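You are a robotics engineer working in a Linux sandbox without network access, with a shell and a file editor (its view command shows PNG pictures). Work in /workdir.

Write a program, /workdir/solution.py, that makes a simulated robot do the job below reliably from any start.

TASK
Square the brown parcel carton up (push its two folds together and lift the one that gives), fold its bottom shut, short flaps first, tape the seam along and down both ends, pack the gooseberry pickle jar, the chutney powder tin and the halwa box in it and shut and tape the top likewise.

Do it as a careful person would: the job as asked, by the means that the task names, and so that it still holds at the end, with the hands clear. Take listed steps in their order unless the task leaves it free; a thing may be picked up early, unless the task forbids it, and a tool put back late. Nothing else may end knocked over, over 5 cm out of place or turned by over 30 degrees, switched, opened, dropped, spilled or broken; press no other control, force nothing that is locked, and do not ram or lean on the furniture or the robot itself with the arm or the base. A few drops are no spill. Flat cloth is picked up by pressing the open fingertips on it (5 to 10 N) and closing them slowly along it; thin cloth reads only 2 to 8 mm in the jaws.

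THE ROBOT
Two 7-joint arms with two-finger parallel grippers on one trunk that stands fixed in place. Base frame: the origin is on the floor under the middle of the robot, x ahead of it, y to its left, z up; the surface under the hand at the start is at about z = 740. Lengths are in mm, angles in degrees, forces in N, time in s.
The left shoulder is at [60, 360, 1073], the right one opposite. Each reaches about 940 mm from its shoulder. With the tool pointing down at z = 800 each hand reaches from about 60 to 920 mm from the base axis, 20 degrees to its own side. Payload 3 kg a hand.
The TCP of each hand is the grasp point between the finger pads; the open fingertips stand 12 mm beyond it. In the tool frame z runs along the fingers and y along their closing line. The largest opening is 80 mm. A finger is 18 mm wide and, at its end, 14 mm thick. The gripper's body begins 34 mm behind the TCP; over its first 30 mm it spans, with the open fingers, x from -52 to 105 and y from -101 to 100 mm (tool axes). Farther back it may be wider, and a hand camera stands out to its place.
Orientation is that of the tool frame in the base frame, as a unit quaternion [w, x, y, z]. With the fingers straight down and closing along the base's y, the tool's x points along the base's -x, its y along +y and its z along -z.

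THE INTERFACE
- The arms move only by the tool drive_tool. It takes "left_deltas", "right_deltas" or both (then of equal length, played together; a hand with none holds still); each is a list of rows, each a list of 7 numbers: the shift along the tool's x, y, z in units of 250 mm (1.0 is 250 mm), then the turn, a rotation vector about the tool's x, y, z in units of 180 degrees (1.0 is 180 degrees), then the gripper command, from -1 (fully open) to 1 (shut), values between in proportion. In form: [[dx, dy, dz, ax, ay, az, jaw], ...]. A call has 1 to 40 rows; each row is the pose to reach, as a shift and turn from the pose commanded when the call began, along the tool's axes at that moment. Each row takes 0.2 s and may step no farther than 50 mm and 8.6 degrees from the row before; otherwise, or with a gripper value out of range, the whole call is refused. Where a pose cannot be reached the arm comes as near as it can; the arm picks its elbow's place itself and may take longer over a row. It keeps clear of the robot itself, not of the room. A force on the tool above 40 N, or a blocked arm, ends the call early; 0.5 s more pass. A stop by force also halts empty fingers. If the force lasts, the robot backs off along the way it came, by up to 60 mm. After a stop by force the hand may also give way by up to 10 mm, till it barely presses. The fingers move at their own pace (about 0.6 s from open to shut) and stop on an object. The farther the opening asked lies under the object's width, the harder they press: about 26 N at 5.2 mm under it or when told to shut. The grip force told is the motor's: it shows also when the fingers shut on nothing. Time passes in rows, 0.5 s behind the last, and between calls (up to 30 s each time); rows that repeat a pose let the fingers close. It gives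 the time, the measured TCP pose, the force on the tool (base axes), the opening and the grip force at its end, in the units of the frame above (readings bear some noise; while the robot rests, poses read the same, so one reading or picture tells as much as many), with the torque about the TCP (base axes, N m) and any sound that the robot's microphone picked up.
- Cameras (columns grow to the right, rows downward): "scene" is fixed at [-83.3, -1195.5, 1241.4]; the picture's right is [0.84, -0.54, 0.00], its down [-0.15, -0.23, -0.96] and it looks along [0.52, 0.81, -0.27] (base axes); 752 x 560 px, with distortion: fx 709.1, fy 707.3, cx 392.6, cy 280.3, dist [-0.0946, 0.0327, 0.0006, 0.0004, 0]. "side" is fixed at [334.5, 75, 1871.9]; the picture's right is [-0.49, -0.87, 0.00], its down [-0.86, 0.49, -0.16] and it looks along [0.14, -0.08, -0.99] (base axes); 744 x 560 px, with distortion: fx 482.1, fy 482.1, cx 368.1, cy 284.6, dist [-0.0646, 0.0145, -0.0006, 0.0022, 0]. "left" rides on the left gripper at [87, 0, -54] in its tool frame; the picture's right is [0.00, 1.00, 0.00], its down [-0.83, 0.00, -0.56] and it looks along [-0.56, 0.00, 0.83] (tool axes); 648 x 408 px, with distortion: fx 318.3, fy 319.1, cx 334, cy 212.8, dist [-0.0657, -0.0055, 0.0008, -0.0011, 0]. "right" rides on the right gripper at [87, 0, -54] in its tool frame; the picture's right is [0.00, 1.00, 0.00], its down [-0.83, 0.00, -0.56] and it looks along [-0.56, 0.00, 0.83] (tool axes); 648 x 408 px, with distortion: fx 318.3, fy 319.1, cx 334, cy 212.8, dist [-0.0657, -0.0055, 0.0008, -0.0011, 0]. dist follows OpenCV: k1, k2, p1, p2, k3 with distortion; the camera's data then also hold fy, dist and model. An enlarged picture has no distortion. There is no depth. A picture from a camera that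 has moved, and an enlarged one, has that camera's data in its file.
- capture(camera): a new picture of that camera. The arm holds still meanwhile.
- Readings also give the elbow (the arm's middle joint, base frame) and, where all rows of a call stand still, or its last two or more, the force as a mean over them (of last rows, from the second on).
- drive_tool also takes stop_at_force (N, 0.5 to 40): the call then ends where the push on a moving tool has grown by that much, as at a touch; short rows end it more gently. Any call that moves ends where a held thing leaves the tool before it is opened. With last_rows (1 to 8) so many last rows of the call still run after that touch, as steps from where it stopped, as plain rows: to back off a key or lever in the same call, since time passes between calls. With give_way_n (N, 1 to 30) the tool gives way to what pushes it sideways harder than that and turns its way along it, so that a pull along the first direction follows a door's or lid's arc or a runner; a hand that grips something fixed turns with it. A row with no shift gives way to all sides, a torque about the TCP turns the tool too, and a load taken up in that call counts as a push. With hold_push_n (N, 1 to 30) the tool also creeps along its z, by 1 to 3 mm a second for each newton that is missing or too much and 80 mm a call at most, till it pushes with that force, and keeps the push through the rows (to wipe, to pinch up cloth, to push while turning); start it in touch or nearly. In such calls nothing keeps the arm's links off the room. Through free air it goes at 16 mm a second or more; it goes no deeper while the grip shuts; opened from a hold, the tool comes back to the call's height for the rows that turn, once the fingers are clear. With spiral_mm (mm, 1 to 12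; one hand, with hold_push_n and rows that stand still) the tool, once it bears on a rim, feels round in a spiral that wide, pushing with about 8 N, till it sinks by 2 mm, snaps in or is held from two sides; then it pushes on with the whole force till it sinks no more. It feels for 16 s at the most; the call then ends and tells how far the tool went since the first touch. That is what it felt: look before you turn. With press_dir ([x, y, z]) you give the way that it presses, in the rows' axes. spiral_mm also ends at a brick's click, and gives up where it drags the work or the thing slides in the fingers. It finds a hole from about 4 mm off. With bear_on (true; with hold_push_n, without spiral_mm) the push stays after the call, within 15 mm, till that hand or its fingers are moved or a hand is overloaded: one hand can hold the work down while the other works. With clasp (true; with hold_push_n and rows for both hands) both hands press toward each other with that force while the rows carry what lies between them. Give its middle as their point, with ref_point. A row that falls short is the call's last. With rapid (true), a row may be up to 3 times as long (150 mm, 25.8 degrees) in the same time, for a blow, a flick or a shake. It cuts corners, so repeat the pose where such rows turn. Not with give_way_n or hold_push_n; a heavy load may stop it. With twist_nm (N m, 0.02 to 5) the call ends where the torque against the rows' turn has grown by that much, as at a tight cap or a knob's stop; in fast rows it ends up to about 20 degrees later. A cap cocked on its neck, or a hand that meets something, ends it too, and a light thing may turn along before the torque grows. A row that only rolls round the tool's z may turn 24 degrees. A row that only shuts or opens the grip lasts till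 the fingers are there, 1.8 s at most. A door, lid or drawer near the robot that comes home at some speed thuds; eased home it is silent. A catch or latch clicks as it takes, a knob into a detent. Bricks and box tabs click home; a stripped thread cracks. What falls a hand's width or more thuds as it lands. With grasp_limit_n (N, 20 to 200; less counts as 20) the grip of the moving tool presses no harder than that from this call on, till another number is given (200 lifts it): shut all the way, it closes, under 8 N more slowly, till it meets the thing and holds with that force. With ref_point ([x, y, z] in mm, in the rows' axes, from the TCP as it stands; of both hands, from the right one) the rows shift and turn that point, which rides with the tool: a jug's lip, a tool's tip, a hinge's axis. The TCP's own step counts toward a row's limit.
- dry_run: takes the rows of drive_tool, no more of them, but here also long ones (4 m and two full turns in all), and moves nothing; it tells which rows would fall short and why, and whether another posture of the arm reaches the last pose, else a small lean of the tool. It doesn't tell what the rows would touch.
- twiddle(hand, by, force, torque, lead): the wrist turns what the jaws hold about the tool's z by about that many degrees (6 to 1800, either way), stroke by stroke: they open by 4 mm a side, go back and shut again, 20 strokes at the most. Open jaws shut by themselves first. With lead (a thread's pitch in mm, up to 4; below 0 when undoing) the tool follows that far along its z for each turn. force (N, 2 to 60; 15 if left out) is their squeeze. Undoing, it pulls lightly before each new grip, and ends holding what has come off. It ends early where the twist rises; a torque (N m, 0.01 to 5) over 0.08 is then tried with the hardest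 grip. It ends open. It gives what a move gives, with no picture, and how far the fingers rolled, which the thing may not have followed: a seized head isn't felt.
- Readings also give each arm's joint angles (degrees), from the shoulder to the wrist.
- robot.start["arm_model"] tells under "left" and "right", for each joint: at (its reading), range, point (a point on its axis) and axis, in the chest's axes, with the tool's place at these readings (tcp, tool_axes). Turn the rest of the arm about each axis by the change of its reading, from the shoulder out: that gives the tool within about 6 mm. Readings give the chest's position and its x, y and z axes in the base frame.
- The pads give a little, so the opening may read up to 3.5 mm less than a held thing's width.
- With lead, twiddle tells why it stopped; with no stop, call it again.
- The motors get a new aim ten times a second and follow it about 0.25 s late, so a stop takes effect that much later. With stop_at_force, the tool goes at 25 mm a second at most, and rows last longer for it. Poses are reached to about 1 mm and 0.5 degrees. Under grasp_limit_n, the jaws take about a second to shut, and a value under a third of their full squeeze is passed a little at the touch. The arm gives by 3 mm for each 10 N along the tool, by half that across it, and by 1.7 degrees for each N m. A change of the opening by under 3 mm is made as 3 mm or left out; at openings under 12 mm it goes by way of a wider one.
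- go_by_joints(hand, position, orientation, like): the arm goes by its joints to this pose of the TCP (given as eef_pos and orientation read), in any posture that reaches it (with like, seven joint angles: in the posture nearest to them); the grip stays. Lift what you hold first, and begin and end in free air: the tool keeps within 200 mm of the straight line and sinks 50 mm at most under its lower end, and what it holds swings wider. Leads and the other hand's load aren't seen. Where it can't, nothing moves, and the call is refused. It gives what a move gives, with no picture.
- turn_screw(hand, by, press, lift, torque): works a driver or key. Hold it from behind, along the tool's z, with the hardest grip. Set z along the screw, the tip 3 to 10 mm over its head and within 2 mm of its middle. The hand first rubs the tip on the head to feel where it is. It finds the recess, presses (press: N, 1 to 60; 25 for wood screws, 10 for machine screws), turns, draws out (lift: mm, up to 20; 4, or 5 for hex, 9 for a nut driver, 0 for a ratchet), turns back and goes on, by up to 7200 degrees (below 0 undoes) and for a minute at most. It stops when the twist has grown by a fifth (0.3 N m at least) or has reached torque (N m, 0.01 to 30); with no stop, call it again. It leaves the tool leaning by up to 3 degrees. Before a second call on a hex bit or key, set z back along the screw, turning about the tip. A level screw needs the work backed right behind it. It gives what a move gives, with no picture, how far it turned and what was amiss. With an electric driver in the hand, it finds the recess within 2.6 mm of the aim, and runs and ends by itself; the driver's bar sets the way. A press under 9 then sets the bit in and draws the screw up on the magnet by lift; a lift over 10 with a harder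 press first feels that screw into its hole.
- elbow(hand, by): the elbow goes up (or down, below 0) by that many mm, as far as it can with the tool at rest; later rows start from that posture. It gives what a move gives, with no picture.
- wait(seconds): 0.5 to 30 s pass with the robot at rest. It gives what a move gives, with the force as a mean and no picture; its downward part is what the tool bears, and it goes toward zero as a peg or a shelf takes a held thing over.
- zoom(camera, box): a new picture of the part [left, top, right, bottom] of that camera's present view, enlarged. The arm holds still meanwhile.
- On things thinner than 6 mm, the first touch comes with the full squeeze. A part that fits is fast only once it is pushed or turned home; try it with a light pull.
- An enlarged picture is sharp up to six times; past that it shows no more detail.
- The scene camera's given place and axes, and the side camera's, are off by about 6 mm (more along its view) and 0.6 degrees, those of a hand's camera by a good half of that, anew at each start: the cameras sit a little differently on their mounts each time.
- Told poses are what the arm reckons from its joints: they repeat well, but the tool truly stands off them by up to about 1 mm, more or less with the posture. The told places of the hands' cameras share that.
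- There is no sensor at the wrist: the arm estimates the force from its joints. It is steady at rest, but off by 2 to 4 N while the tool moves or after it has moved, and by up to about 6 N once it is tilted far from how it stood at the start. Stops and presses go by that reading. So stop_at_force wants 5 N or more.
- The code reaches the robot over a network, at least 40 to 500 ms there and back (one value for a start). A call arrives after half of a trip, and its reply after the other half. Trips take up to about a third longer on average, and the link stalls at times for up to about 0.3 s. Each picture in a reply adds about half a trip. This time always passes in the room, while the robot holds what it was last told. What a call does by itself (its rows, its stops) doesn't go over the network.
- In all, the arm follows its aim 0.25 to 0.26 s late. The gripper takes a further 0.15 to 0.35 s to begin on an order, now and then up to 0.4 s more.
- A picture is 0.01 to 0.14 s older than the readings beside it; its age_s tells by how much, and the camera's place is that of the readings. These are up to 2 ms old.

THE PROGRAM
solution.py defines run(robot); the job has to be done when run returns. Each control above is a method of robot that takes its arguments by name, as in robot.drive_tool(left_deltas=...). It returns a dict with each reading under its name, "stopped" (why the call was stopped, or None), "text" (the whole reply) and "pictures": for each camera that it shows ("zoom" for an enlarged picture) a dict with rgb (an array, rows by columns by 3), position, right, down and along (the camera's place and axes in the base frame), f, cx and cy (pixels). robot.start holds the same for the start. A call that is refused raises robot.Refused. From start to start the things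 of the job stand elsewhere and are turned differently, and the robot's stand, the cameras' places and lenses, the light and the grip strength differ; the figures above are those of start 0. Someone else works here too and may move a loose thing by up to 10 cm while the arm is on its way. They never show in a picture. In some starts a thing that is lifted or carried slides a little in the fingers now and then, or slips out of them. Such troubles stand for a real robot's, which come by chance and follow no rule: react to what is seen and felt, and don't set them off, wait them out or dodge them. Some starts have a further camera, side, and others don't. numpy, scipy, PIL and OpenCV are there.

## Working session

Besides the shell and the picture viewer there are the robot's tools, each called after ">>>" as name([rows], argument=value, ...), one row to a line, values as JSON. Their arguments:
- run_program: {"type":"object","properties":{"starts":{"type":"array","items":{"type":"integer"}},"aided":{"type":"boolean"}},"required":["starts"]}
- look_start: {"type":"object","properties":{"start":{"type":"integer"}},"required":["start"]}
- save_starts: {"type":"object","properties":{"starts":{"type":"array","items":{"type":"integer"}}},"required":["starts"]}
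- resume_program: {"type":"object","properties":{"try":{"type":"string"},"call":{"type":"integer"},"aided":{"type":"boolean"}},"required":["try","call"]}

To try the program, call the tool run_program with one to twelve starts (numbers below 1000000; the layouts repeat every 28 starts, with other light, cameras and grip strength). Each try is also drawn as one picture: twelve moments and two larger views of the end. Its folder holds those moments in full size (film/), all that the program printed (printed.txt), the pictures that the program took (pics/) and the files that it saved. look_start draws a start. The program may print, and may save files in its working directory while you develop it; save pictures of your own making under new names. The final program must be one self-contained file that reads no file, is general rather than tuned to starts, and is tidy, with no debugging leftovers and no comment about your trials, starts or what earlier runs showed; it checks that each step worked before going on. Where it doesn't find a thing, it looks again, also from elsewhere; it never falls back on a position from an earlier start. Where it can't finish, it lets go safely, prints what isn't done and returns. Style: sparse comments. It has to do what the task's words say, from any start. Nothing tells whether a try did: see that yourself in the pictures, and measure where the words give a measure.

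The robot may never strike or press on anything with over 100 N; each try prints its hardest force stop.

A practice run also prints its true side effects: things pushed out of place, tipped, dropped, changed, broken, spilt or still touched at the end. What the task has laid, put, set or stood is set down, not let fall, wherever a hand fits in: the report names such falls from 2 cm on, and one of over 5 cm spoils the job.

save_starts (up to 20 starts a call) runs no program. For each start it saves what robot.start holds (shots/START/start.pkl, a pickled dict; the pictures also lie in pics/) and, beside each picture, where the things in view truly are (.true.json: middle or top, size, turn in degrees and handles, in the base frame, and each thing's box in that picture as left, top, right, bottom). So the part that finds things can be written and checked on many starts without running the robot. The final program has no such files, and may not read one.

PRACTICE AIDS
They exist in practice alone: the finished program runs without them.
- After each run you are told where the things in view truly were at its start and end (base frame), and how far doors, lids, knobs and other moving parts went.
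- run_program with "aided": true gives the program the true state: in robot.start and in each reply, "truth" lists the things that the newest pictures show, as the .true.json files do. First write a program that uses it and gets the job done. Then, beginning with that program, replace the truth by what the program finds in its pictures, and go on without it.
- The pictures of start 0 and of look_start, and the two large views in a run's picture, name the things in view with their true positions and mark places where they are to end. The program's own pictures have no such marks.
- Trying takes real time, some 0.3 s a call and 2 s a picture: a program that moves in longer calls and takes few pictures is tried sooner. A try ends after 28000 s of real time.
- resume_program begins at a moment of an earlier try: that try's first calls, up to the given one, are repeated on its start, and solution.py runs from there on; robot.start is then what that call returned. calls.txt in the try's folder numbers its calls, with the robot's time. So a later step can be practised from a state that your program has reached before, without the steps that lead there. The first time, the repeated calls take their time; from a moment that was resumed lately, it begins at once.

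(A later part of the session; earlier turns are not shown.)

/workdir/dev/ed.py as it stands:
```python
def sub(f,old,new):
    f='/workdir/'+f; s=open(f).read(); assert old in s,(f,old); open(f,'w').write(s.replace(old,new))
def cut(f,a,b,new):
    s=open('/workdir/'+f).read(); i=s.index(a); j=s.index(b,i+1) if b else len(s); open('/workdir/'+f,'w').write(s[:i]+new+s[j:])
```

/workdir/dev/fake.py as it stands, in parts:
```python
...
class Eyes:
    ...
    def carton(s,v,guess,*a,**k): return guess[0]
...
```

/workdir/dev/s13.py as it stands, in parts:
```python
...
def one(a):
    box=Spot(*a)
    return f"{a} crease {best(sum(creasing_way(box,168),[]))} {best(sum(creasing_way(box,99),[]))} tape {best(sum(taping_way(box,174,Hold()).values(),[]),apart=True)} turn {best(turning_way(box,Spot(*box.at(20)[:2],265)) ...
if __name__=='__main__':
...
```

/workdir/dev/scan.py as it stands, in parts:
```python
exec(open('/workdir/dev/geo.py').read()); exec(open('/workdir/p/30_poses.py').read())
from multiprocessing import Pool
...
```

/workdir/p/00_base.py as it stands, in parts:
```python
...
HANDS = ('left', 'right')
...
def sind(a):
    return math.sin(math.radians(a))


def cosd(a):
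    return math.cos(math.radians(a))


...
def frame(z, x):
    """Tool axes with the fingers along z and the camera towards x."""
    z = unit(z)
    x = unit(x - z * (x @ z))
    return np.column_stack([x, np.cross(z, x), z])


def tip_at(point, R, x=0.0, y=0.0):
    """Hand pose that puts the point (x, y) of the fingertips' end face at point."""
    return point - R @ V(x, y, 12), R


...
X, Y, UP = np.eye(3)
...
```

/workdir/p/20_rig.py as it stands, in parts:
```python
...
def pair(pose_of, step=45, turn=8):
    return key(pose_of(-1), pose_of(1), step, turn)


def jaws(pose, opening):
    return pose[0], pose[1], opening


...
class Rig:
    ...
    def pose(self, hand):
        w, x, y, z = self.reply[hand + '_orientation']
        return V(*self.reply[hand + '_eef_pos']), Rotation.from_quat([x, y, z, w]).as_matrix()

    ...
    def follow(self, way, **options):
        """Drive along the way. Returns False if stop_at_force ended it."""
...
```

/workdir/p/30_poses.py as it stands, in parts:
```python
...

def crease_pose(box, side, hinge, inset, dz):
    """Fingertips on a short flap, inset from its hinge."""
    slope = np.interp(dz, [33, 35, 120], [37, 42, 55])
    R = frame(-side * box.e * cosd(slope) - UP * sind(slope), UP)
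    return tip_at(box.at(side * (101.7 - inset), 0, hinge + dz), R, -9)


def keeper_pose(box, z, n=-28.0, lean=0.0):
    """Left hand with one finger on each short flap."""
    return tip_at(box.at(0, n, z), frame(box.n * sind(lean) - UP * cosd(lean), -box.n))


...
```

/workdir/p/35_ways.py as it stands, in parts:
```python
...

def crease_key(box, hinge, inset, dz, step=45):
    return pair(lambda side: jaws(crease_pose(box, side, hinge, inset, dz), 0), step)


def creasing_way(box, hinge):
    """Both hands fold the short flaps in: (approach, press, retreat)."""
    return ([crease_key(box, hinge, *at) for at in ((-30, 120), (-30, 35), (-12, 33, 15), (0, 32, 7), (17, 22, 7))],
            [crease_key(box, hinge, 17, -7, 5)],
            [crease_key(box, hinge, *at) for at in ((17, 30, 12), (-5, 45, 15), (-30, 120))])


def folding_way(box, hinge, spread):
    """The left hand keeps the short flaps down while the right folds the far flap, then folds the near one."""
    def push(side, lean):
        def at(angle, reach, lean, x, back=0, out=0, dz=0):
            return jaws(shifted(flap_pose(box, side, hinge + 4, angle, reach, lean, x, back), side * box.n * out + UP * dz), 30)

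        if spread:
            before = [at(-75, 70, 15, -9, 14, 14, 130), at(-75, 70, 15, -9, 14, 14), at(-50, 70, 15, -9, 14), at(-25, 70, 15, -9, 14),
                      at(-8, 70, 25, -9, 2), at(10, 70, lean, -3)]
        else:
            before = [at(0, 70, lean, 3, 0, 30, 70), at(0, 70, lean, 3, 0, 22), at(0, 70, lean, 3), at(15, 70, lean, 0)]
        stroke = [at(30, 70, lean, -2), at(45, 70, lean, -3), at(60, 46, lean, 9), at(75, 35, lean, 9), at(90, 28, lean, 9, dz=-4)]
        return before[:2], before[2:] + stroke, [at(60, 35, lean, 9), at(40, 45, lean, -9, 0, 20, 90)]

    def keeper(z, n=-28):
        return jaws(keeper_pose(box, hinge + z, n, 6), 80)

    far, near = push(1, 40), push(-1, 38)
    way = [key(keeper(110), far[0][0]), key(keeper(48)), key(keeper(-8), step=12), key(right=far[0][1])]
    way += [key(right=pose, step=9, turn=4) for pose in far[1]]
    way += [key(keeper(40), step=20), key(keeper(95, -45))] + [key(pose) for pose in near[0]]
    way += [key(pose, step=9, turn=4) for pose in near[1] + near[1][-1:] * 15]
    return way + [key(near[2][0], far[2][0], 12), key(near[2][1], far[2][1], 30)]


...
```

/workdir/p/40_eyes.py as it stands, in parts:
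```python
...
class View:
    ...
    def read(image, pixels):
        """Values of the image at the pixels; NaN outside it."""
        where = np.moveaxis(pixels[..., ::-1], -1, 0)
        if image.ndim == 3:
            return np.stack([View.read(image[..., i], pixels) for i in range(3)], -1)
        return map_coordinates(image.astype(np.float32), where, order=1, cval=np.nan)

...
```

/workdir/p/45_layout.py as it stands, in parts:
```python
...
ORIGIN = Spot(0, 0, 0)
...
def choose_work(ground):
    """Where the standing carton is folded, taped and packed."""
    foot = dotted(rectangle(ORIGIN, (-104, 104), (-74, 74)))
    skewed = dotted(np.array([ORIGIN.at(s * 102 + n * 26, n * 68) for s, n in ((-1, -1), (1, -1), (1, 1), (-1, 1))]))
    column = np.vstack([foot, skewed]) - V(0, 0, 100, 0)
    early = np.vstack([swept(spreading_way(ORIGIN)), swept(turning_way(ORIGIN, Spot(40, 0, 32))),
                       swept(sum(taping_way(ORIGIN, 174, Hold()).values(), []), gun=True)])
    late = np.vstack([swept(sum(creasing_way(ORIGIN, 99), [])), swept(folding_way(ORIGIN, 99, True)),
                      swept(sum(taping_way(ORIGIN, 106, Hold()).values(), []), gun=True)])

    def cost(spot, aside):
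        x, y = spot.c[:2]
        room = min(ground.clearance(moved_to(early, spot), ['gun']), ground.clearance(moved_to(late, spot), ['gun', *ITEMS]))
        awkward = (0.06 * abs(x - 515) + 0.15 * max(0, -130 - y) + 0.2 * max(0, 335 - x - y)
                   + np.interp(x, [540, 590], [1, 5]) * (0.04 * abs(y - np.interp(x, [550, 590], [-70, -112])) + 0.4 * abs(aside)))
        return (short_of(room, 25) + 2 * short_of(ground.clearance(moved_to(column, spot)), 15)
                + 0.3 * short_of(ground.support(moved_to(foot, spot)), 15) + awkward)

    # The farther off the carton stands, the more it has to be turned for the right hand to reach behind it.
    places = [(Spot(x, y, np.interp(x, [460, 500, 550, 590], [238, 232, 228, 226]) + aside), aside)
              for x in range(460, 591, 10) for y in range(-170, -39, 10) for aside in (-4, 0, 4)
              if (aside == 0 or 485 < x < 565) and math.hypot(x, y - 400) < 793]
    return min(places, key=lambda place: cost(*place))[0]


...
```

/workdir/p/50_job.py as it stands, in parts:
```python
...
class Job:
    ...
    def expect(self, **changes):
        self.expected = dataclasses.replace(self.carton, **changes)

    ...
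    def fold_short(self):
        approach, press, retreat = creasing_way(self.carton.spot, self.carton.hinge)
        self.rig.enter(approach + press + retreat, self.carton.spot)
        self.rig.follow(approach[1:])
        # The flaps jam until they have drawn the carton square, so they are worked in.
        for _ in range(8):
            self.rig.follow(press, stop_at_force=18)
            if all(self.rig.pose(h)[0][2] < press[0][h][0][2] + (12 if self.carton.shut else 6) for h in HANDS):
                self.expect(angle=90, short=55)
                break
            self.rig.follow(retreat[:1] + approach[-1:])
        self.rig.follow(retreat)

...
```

```bash
cd /workdir; cat > /tmp/e5.py <<'EOF'
exec(open('dev/ed.py').read())
cut('p/30_poses.py','def crease_pose(','def keeper_pose','''def crease_pose(box, side, hinge, inset, dz, slope, aside):
    """Fingertips on a short flap, inset from its hinge."""
    R = frame(-side * box.e * cosd(slope) - UP * sind(slope), UP)
    return tip_at(box.at(side * (101.7 - inset), side * aside, hinge + dz), R, -9)


''')
cut('p/35_ways.py','def crease_key(','def folding_way','''def creasing_way(box, shut):
    """Both hands fold the short flaps in: (approach, press, retreat).

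    Until its bottom is shut the carton is skewed, and a finger of each hand stands beside a long flap to keep it from spinning.
    """
    hinge, reach, low, aside, opening = (99, 22, 30, 0, 0) if shut else (168, 28, 18, 44, 64)

    def at(inset, dz, slope, step=45):
        return pair(lambda side: jaws(crease_pose(box, side, hinge, inset, dz, slope, aside), opening), step)

    return ([at(-32, 120, 55), at(-32, 35, 37), at(-12, 35, 30, 10), at(0, 35, low + 4, 6), at(12, 32, low + 2, 6), at(reach - 4, 26, low, 6)],
            [at(reach, 16, low, 5), at(reach, -8, low, 5)],
            [at(reach - 4, 30, low, 12), at(-5, 45, 30, 15), at(-32, 120, 55)])


''')
sub('p/45_layout.py',"creasing_way(ORIGIN, 99)","creasing_way(ORIGIN, True)")
f='p/50_job.py'
sub(f,"creasing_way(self.carton.spot, self.carton.hinge)","creasing_way(self.carton.spot, self.carton.shut)")
sub(f,'''        for _ in range(8):
            self.rig.follow(press, stop_at_force=18)
            if all(self.rig.pose(h)[0][2] < press[0][h][0][2] + (12 if self.carton.shut else 6) for h in HANDS):
                self.expect(angle=90, short=55)
                break
            self.rig.follow(retreat[:1] + approach[-1:])
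''','''        for force in (16, 18, 20, 22, 24):
            self.rig.follow(press, stop_at_force=force)
            if all(self.rig.pose(h)[0][2] < press[-1][h][0][2] + (11 if self.carton.shut else 7) for h in HANDS):
                break
            self.rig.follow(retreat[:1] + approach[-1:])
''')
sub(f,"        approach, press, retreat = creasing_way","        self.expect(angle=87, short=55)\n        approach, press, retreat = creasing_way")
EOF
python3 /tmp/e5.py; sed -i 's/creasing_way(box,168)/creasing_way(box,False)/; s/creasing_way(box,99)/creasing_way(box,True)/' dev/s13.py; sed -i 's/creasing_way(ORIGIN, 99)/creasing_way(ORIGIN, True)/' dev/s14.py; export OMP_NUM_THREADS=1; time python3 dev/fake.py > /tmp/fake.txt 2>&1; cut -c1-170 /tmp/fake.txt
```

```text
0: flat(438.7,-8.5,277.0) -> (455.0,10.0,256.0) work(520.0,-110.0,230.4) edge 288
1: flat(391.9,-189.4,267.0) -> (455.0,-160.0,262.0) work(460.0,-130.0,238.0) edge 250
   8 stand the carton o L  14 R  36 gap  21 room  76 jumps        999  [ 290. -176.  977.][ 300. -700. 1216.]
  15 tape the top       L  14 R   5 gap  17 room   7 jumps        999  [ 423. -189.  877.][ 501.  -64. 1033.]
2: flat(589.4,-202.4,293.0) -> (515.0,-160.0,270.0) work(540.0,-170.0,228.8) edge 392
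   7 turn the carton ov L  10 R  14 gap  84 room   8 jumps        999  
  11 pack the gooseberr L  42 R  49 gap 116 room   8 jumps        999  
3: flat(571.2,-184.4,329.0) -> (530.0,-120.0,270.0) work(490.0,-130.0,233.5) edge 356
4: flat(632.0,-99.8,287.0) -> (605.0,-50.0,262.0) work(520.0,-80.0,230.4) edge 388
  11 pack the gooseberr L  28 R  47 gap  99 room   8 jumps        999  
  15 tape the top       L  29 R  12 gap  17 room  54 jumps [o14]ll[o13]rrr  256  [ 475. -134.  877.][ 570.  -20. 1033.]
5: flat(623.9,-68.4,267.0) -> (470.0,-40.0,262.0) work(520.0,-130.0,230.4) edge 388
  15 tape the top       L  34 R  11 gap  17 room  86 jumps [l14j7 o14]l[o13]r  245  [ 475. -184.  877.][ 570.  -70. 1033.]
6: flat(477.8,-137.7,264.0) -> (515.0,-160.0,262.0) work(500.0,-160.0,236.0) edge 292
7: flat(638.0,-56.2,271.0) -> (620.0,-70.0,270.0) work(520.0,-110.0,234.4) edge 400
8: flat(590.0,-10.0,270.0) -> (590.0,-10.0,270.0) work(540.0,-90.0,228.8) edge 408
9: flat(548.3,-78.2,280.0) -> (545.0,-80.0,270.0) work(530.0,-130.0,229.6) edge 392
10: flat(584.7,-77.5,322.0) -> (590.0,-80.0,270.0) work(520.0,-130.0,230.4) edge 396
11: flat(547.2,-85.4,281.0) -> (545.0,-50.0,270.0) work(520.0,-70.0,230.4) edge 396
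12: flat(528.2,-242.8,238.0) -> (455.0,-180.0,262.0) work(470.0,-170.0,236.5) edge 305
   7 turn the carton ov L  24 R   5 gap  85 room  -7 jumps        999  
13: flat(657.1,-116.6,297.0) -> (620.0,-80.0,262.0) work(570.0,-140.0,227.0) edge 444
  11 pack the gooseberr L  29 R  53 gap 137 room   8 jumps        999  
14: flat(540.0,-210.0,270.0) -> (500.0,-170.0,270.0) work(510.0,-160.0,235.2) edge 360
15: flat(590.0,-60.0,270.0) -> (605.0,-60.0,270.0) work(530.0,-70.0,229.6) edge 396
   6 tape the bottom    L  15 R  16 gap  17 room  45 jumps [r11j3]r[o15]r  261  [ 485. -123.  946.][ 581.  -10. 1102.]
  15 tape the top       L  30 R  14 gap  17 room  45 jumps [o14]ll[o13]rrr  255  [ 485. -123.  877.][ 581.  -10. 1033.]
16: flat(525.3,-205.2,280.0) -> (515.0,-140.0,270.0) work(490.0,-130.0,233.5) edge 340
17: flat(558.0,-127.4,272.0) -> (558.0,-127.4,272.0) work(520.0,-130.0,234.4) edge 404
18: flat(540.0,-110.0,270.0) -> (540.0,-110.0,270.0) work(490.0,-100.0,233.5) edge 356
19: flat(697.2,-31.6,259.0) -> (620.0,-20.0,262.0) work(590.0,-110.0,226.0) edge 508
   6 tape the bottom    L  28 R  19 gap  11 room  27 jumps        999  [ 541. -160.  921.][ 675.  -22. 1047.]
  11 pack the gooseberr L  22 R  57 gap  57 room   8 jumps        999  
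  15 tape the top       L  27 R  22 gap  17 room  55 jumps [o14]l[o14]l[o14]rr  270  [ 541. -160.  877.][ 644.  -54. 1033.]
20: flat(648.4,-151.2,299.0) -> (620.0,-100.0,270.0) work(580.0,-110.0,226.5) edge 448
21: flat(490.0,-10.0,270.0) -> (490.0,-10.0,270.0) work(540.0,-70.0,228.8) edge 312
   5 fold the long bott L  -3 R  49 gap   7 room  98 jumps        999  [518. -51. 912.][565. -92. 970.]
22: flat(503.8,-124.9,283.0) -> (455.0,-130.0,256.0) work(540.0,-150.0,224.8) edge 344
   6 tape the bottom    L  41 R  12 gap  17 room  49 jumps [r10j3]r[o15]lr  221  [ 490. -199.  946.][ 596.  -95. 1102.]
23: flat(540.0,-160.0,270.0) -> (470.0,-170.0,270.0) work(540.0,-150.0,228.8) edge 356
24: flat(687.8,-136.1,257.0) -> (530.0,-150.0,262.0) work(570.0,-130.0,227.0) edge 448
25: flat(637.9,-185.6,273.0) -> (590.0,-110.0,270.0) work(580.0,-120.0,226.5) edge 440
26: flat(690.0,-160.0,270.0) -> (530.0,-170.0,270.0) work(550.0,-170.0,228.0) edge 484
   7 turn the carton ov L  24 R  13 gap  69 room   4 jumps [l23j2]l  177  
26  pack the halwa box FAILED no posture suits the work [l8j4]lll[l8j7][l8j7][l8j7][l8j7][l8j7]
27: flat(491.0,2.6,272.0) -> (470.0,-30.0,270.0) work(520.0,-110.0,230.4) edge 356
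  15 tape the top       L  32 R  11 gap  17 room  72 jumps [l14j7 o14]l[o13]r  238  [ 475. -164.  877.][ 570.  -50. 1033.]
real	6m16.151s
user	11m15.134s
sys	0m0.412s
```

```bash
cd /workdir && ls && ls p dev && wc -l p/*.py && cat /tmp/fake.txt | head -150
```

```text
cl.py
dev
exp1.py
exp2.py
exp3.py
fl.py
fp.py
gun.py
kin.py
kt.py
kt10.py
kt2.py
kt3.py
kt4.py
kt5.py
kt6.py
kt7.py
kt8.py
kt9.py
last.sh
lay.py
lib0.py
lib1.py
log.txt
mont.py
off.py
p
p_ok1
pics
pk.py
runs
shots
solution.py
sq.py
start0
t1.py
view
dev:
build.py
col.py
ed.py
edges.json
fake.py
g1.py
geo.py
guns.json
h1.py
m_full.py
m_jump.py
m_survey.py
mk.sh
pv.py
s1.py
s10.py
s11.py
s12.py
s13.py
s14.py
s15.py
s16.py
s2.py
s3.py
s4.py
s5.py
s6.py
s7.py
s8.py
s9.py
scan.py
sm.py
t1.py
t2.py
tp.py
truth.py
v1.py
v2.py
v3.py
v4.py
w1.py
x.py

p:
00_base.py
10_arm.py
15_ground.py
20_rig.py
30_poses.py
35_ways.py
38_models.py
40_eyes.py
45_layout.py
50_job.py
  109 p/00_base.py
   93 p/10_arm.py
   65 p/15_ground.py
  283 p/20_rig.py
   94 p/30_poses.py
  230 p/35_ways.py
   86 p/38_models.py
  328 p/40_eyes.py
  112 p/45_layout.py
  312 p/50_job.py
 1712 total
0: flat(438.7,-8.5,277.0) -> (455.0,10.0,256.0) work(520.0,-110.0,230.4) edge 288
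1: flat(391.9,-189.4,267.0) -> (455.0,-160.0,262.0) work(460.0,-130.0,238.0) edge 250
   8 stand the carton o L  14 R  36 gap  21 room  76 jumps        999  [ 290. -176.  977.][ 300. -700. 1216.]
  15 tape the top       L  14 R   5 gap  17 room   7 jumps        999  [ 423. -189.  877.][ 501.  -64. 1033.]
2: flat(589.4,-202.4,293.0) -> (515.0,-160.0,270.0) work(540.0,-170.0,228.8) edge 392
   7 turn the carton ov L  10 R  14 gap  84 room   8 jumps        999  
  11 pack the gooseberr L  42 R  49 gap 116 room   8 jumps        999  
3: flat(571.2,-184.4,329.0) -> (530.0,-120.0,270.0) work(490.0,-130.0,233.5) edge 356
4: flat(632.0,-99.8,287.0) -> (605.0,-50.0,262.0) work(520.0,-80.0,230.4) edge 388
  11 pack the gooseberr L  28 R  47 gap  99 room   8 jumps        999  
  15 tape the top       L  29 R  12 gap  17 room  54 jumps [o14]ll[o13]rrr  256  [ 475. -134.  877.][ 570.  -20. 1033.]
5: flat(623.9,-68.4,267.0) -> (470.0,-40.0,262.0) work(520.0,-130.0,230.4) edge 388
  15 tape the top       L  34 R  11 gap  17 room  86 jumps [l14j7 o14]l[o13]r  245  [ 475. -184.  877.][ 570.  -70. 1033.]
6: flat(477.8,-137.7,264.0) -> (515.0,-160.0,262.0) work(500.0,-160.0,236.0) edge 292
7: flat(638.0,-56.2,271.0) -> (620.0,-70.0,270.0) work(520.0,-110.0,234.4) edge 400
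8: flat(590.0,-10.0,270.0) -> (590.0,-10.0,270.0) work(540.0,-90.0,228.8) edge 408
9: flat(548.3,-78.2,280.0) -> (545.0,-80.0,270.0) work(530.0,-130.0,229.6) edge 392
10: flat(584.7,-77.5,322.0) -> (590.0,-80.0,270.0) work(520.0,-130.0,230.4) edge 396
11: flat(547.2,-85.4,281.0) -> (545.0,-50.0,270.0) work(520.0,-70.0,230.4) edge 396
12: flat(528.2,-242.8,238.0) -> (455.0,-180.0,262.0) work(470.0,-170.0,236.5) edge 305
   7 turn the carton ov L  24 R   5 gap  85 room  -7 jumps        999  
13: flat(657.1,-116.6,297.0) -> (620.0,-80.0,262.0) work(570.0,-140.0,227.0) edge 444
  11 pack the gooseberr L  29 R  53 gap 137 room   8 jumps        999  
14: flat(540.0,-210.0,270.0) -> (500.0,-170.0,270.0) work(510.0,-160.0,235.2) edge 360
15: flat(590.0,-60.0,270.0) -> (605.0,-60.0,270.0) work(530.0,-70.0,229.6) edge 396
   6 tape the bottom    L  15 R  16 gap  17 room  45 jumps [r11j3]r[o15]r  261  [ 485. -123.  946.][ 581.  -10. 1102.]
  15 tape the top       L  30 R  14 gap  17 room  45 jumps [o14]ll[o13]rrr  255  [ 485. -123.  877.][ 581.  -10. 1033.]
16: flat(525.3,-205.2,280.0) -> (515.0,-140.0,270.0) work(490.0,-130.0,233.5) edge 340
17: flat(558.0,-127.4,272.0) -> (558.0,-127.4,272.0) work(520.0,-130.0,234.4) edge 404
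18: flat(540.0,-110.0,270.0) -> (540.0,-110.0,270.0) work(490.0,-100.0,233.5) edge 356
19: flat(697.2,-31.6,259.0) -> (620.0,-20.0,262.0) work(590.0,-110.0,226.0) edge 508
   6 tape the bottom    L  28 R  19 gap  11 room  27 jumps        999  [ 541. -160.  921.][ 675.  -22. 1047.]
  11 pack the gooseberr L  22 R  57 gap  57 room   8 jumps        999  
  15 tape the top       L  27 R  22 gap  17 room  55 jumps [o14]l[o14]l[o14]rr  270  [ 541. -160.  877.][ 644.  -54. 1033.]
20: flat(648.4,-151.2,299.0) -> (620.0,-100.0,270.0) work(580.0,-110.0,226.5) edge 448
21: flat(490.0,-10.0,270.0) -> (490.0,-10.0,270.0) work(540.0,-70.0,228.8) edge 312
   5 fold the long bott L  -3 R  49 gap   7 room  98 jumps        999  [518. -51. 912.][565. -92. 970.]
22: flat(503.8,-124.9,283.0) -> (455.0,-130.0,256.0) work(540.0,-150.0,224.8) edge 344
   6 tape the bottom    L  41 R  12 gap  17 room  49 jumps [r10j3]r[o15]lr  221  [ 490. -199.  946.][ 596.  -95. 1102.]
23: flat(540.0,-160.0,270.0) -> (470.0,-170.0,270.0) work(540.0,-150.0,228.8) edge 356
24: flat(687.8,-136.1,257.0) -> (530.0,-150.0,262.0) work(570.0,-130.0,227.0) edge 448
25: flat(637.9,-185.6,273.0) -> (590.0,-110.0,270.0) work(580.0,-120.0,226.5) edge 440
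26: flat(690.0,-160.0,270.0) -> (530.0,-170.0,270.0) work(550.0,-170.0,228.0) edge 484
   7 turn the carton ov L  24 R  13 gap  69 room   4 jumps [l23j2]l  177  
26  pack the halwa box FAILED no posture suits the work [l8j4]lll[l8j7][l8j7][l8j7][l8j7][l8j7]
27: flat(491.0,2.6,272.0) -> (470.0,-30.0,270.0) work(520.0,-110.0,230.4) edge 356
  15 tape the top       L  32 R  11 gap  17 room  72 jumps [l14j7 o14]l[o13]r  238  [ 475. -164.  877.][ 570.  -50. 1033.]
```

```bash
cd /workdir && cat p/00_base.py p/10_arm.py p/15_ground.py
```

```text
"""Erect a flat carton, tape its bottom, pack three items and tape its top.

Carton axes: e runs along its length (to the robot's right), n across it (away from the robot).
Lengths are in mm, angles in degrees. A hand pose is (position, rotation matrix[, opening]).
"""
import contextlib
import dataclasses
import functools
import itertools
import math
import re

import cv2
import numpy as np
from scipy.ndimage import gaussian_filter1d, map_coordinates
from scipy.optimize import least_squares
from scipy.spatial.transform import Rotation

TABLE = 740.0
HANDS = ('left', 'right')
SIDE = {'left': -1, 'right': 1}


class Failed(Exception):
    """A step could not be done."""


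# ---------------------------------------------------------------- geometry

def V(*a):
    return np.array(a, float)


def sind(a):
    return math.sin(math.radians(a))


def cosd(a):
    return math.cos(math.radians(a))


def wrap(a, period=360):
    return (a + period / 2) % period - period / 2


def unit(v):
    return np.asarray(v, float) / np.linalg.norm(v)


def heading(a):
    return V(cosd(a), sind(a), 0)


def azimuth(v):
    return math.degrees(math.atan2(v[1], v[0]))


def rot(axis, deg):
    return cv2.Rodrigues(unit(axis) * math.radians(deg))[0]


def rotvec(R):
    return Rotation.from_matrix(R).as_rotvec()


def frame(z, x):
    """Tool axes with the fingers along z and the camera towards x."""
    z = unit(z)
    x = unit(x - z * (x @ z))
    return np.column_stack([x, np.cross(z, x), z])


def tip_at(point, R, x=0.0, y=0.0):
    """Hand pose that puts the point (x, y) of the fingertips' end face at point."""
    return point - R @ V(x, y, 12), R


def shifted(pose, by):
    return (pose[0] + by, *pose[1:])


def between(a, b, rows):
    turn = rotvec(a[1].T @ b[1])
    return [(a[0] + (b[0] - a[0]) * t, a[1] @ cv2.Rodrigues(turn * t)[0]) for t in np.arange(1, rows + 1) / rows]


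def row_count(a, b, step, turn):
    angle = math.degrees(np.linalg.norm(rotvec(a[1].T @ b[1])))
    return max(1, math.ceil(np.linalg.norm(b[0] - a[0]) / step), math.ceil(angle / turn))


X, Y, UP = np.eye(3)
DOWN = frame(-UP, -X)


class Spot:
    """A place and heading on the table."""

    def __init__(self, x, y, yaw):
        self.c, self.yaw = V(x, y, TABLE), yaw
        self.e, self.n = heading(yaw), heading(yaw + 90)

    def at(self, s=0.0, n=0.0, z=0.0):
        return self.c + self.e * s + self.n * n + UP * z

    def moved(self, s=0.0, n=0.0):
        return Spot(*self.at(s, n)[:2], self.yaw)


# ---------------------------------------------------------------- arms

STRETCHED = 27.0  # elbow angle of the longest reach
LINKS = 21  # spheres around an arm's links

# Solids are modelled as rows of spheres (x, y, z, radius).
HAND = np.array([(0, y, z, 9) for y in (-32, 0, 32) for z in (3, -12, -27)]
                + [(0, y, z, 22) for y in np.linspace(-80, 80, 7) for z in (-55, -80)]
                + [(-36, 0, -66, 19), (89, 0, -69, 21), (62, 0, -82, 10), (45, 0, -95, 10)]
                + [(0, 0, z, 46) for z in (-125, -160, -210, -245)], float)
GUN = np.array([(-68, 28, 22, 55), (-118, -8, 38, 30), (-164, -33, 53, 20), (72, 0, -24, 16), (105, 0, -34, 16)], float)


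def placed(solid, pose):
    return np.column_stack([solid[:, :3] @ pose[1].T + pose[0], solid[:, 3]])


def gap(a, b):
    return float((np.linalg.norm(a[:, None, :3] - b[None, :, :3], axis=2) - a[:, None, 3] - b[None, :, 3]).min())


class Arm:
    """Kinematics of one arm, used to choose postures."""

    def __init__(self, start, hand):
        model, chest = start['arm_model'][hand], np.array(start['chest axes'], float).T
        origin = np.array(start['chest position'], float)
        self.side, self.zero = SIDE[hand], np.array(model['at'], float)
        self.low, self.high = np.array(model['range'], float).T
        self.low[3] = max(self.low[3], STRETCHED)
        self.points = np.array(model['point'], float) @ chest.T + origin
        self.axes = np.array([unit(chest @ a) for a in np.array(model['axis'], float)])
        self.tcp = chest @ np.array(model['tcp'], float) + origin
        self.tool = Rotation.from_matrix(chest @ np.array(model['tool_axes'], float).T).as_matrix()
        self.skew = np.array([np.cross(np.eye(3), a) for a in self.axes])

    def forward(self, q):
        a = np.radians(q - self.zero)[:, None, None]
        turns = np.eye(3) + np.sin(a) * self.skew + (1 - np.cos(a)) * (self.skew @ self.skew)
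        R, t, points, axes = np.eye(3), np.zeros(3), np.empty((7, 3)), np.empty((7, 3))
        for i in range(7):
            points[i], axes[i] = R @ self.points[i] + t, R @ self.axes[i]
            R = R @ turns[i]
            t = points[i] - R @ self.points[i]
        return R @ self.tcp + t, R @ self.tool, points, axes

    def solve(self, q, pose, relax=2, steps=20):
        """Joint angles near q for the pose, and their distance from the limits (below 0: not reached)."""
        for i in range(relax + steps):
            p, R, points, axes = self.forward(q)
            miss = np.r_[(pose[0] - p) / 300, cv2.Rodrigues(pose[1] @ R.T)[0][:, 0]]
            if i >= relax and np.linalg.norm(miss) < 2e-3:
                return q, float(np.minimum(q - self.low, self.high - q).min())
            J = np.vstack([np.cross(axes, p - points).T / 300, axes.T])
            inverse = J.T @ np.linalg.inv(J @ J.T + 1e-4 * np.eye(6))
            move = inverse @ miss
            if i < relax:
                inward = -0.06 * ((2 * q - self.low - self.high) / (self.high - self.low)) ** 5
                move += inward - inverse @ (J @ inward)
            move *= min(1.0, 0.35 / max(1e-9, abs(move).max()))
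            q = np.clip(q + np.degrees(move), self.low, self.high)
        return q, -100 * float(np.linalg.norm(miss))

    def follow(self, q, way):
        """Postures along the way, and the smallest margin met."""
        q, worst = self.solve(np.array(q, float), way[0], steps=60)
        postures = [q]
        for a, b in zip(way, way[1:]):
            for pose in between(a, b, row_count(a, b, 70, 20)):
                q, margin = self.solve(q, pose)
                worst = min(worst, margin)
            postures.append(q)
        return postures, worst

    def keeps_close(self, q, route):
        """Whether a straight move of the joints to the route's end stays near the route, and the tool near a straight line."""
        line = np.linspace(q, route[-1], len(route) + 1)
        path, wanted = (np.array([self.forward(q)[0] for q in qs]) for qs in (line, route))
        chord = np.linspace(path[0], path[-1], 20)
        return (np.linalg.norm(path[1:] - wanted, axis=1).max() < 50 and path[:, 2].min() > chord[:, 2].min() - 30
                and np.linalg.norm(path[:, None] - chord, axis=2).min(1).max() < 150)

    def body(self, q):
        """Spheres around the links and, after these, around the hand."""
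        p, R, points, axes = self.forward(q)
        shoulder, elbow, wrist = points[0], points[3], points[4]
        upper, fore, across = unit(points[2] - shoulder), axes[4] * np.sign(axes[4] @ (wrist - elbow)), axes[5] * self.side
        links = ([(*(shoulder - UP * k), 65) for k in (0, 100, 200)] + [(*(shoulder + axes[1] * k), 58) for k in (-75, 75)]
                 + [(*(shoulder + upper * k), 58) for k in (110, 170, 230)] + [(*(elbow + axes[3] * k), 55) for k in (-58, 0, 58)]
                 + [(*(wrist - fore * k + across * out), r) for k, out, r in (
                     (320, 0, 54), (265, 0, 54), (220, 0, 54), (180, 50, 42), (140, 80, 28), (100, 88, 28), (55, 95, 28),
                     (0, 30, 50), (0, 82, 50), (0, -5, 45))])
        return np.vstack([links, placed(HAND, (p, R))])


# ---------------------------------------------------------------- table map

def rectangle(spot, s, n):
    return np.array([spot.at(a, b) for a, b in ((s[0], n[0]), (s[1], n[0]), (s[1], n[1]), (s[0], n[1]))])


def circle(middle, radius):
    return np.array([middle + radius * heading(a) for a in range(0, 360, 15)])


def dotted(outline, z=0.0):
    """Points along a closed outline, as spheres without a radius."""
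    points = np.vstack([np.linspace(a, b, 2 + int(np.linalg.norm(b - a) / 20)) for a, b in zip(outline, np.roll(outline, 1, 0))])
    return np.column_stack([points + UP * z, np.zeros(len(points))])


def gun_outlines(spot):
    head = np.vstack([circle(spot.at(36.5, 11), 53), circle(spot.at(141, -50), 13), spot.at(-21, -30), spot.at(150, -10)])
    return [cv2.convexHull(head[:, :2].astype(np.float32))[:, 0], rectangle(spot, (-153, -21), (-30, -5))]


class Ground:
    """Map of the table top and of what stands on it."""
    CELL, CORNER, SHAPE = 4.0, V(100, -900), (260, 400)

    def __init__(self):
        self.things, self.table = {}, None

    def points(self):
        cells = np.stack(np.indices(self.SHAPE), -1)
        return np.dstack([self.CORNER + cells * self.CELL, np.full(self.SHAPE, TABLE)])

    def look_up(self, field, points):
        cells = np.clip(np.rint((points[:, :2] - self.CORNER) / self.CELL).astype(int), 0, np.array(self.SHAPE) - 1)
        return field[cells[:, 0], cells[:, 1]]

    def fill(self, outlines):
        mask = np.zeros(self.SHAPE, np.uint8)
        for outline in outlines:
            cells = (outline[:, :2] - self.CORNER) / self.CELL
            cv2.fillPoly(mask, [np.rint(cells[:, ::-1] * 16).astype(np.int32)], 1, shift=4)
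        return mask > 0

    def distance(self, mask):
        """Distance of each cell from the masked area, negative within it."""
        outside, inside = (cv2.distanceTransform(m.astype(np.uint8), cv2.DIST_L2, 5) for m in (~mask, mask))
        return np.minimum(outside - inside, 500) * self.CELL

    def mark(self, name, top, outlines):
        self.things[name] = top, self.distance(self.fill(outlines))

    def clearance(self, solid, ignore=()):
        least = 1000.0
        for name, (top, field) in self.things.items():
            if name not in ignore:
                aside, above = self.look_up(field, solid), solid[:, 2] - TABLE - top
                apart = np.where((aside > 0) & (above > 0), np.hypot(aside, above), np.maximum(aside, above))
                least = min(least, float((apart - solid[:, 3]).min()))
        return least

    def support(self, points):
        """How far the points lie within the table's edges."""
        return float(-self.look_up(self.table, points).max())
```

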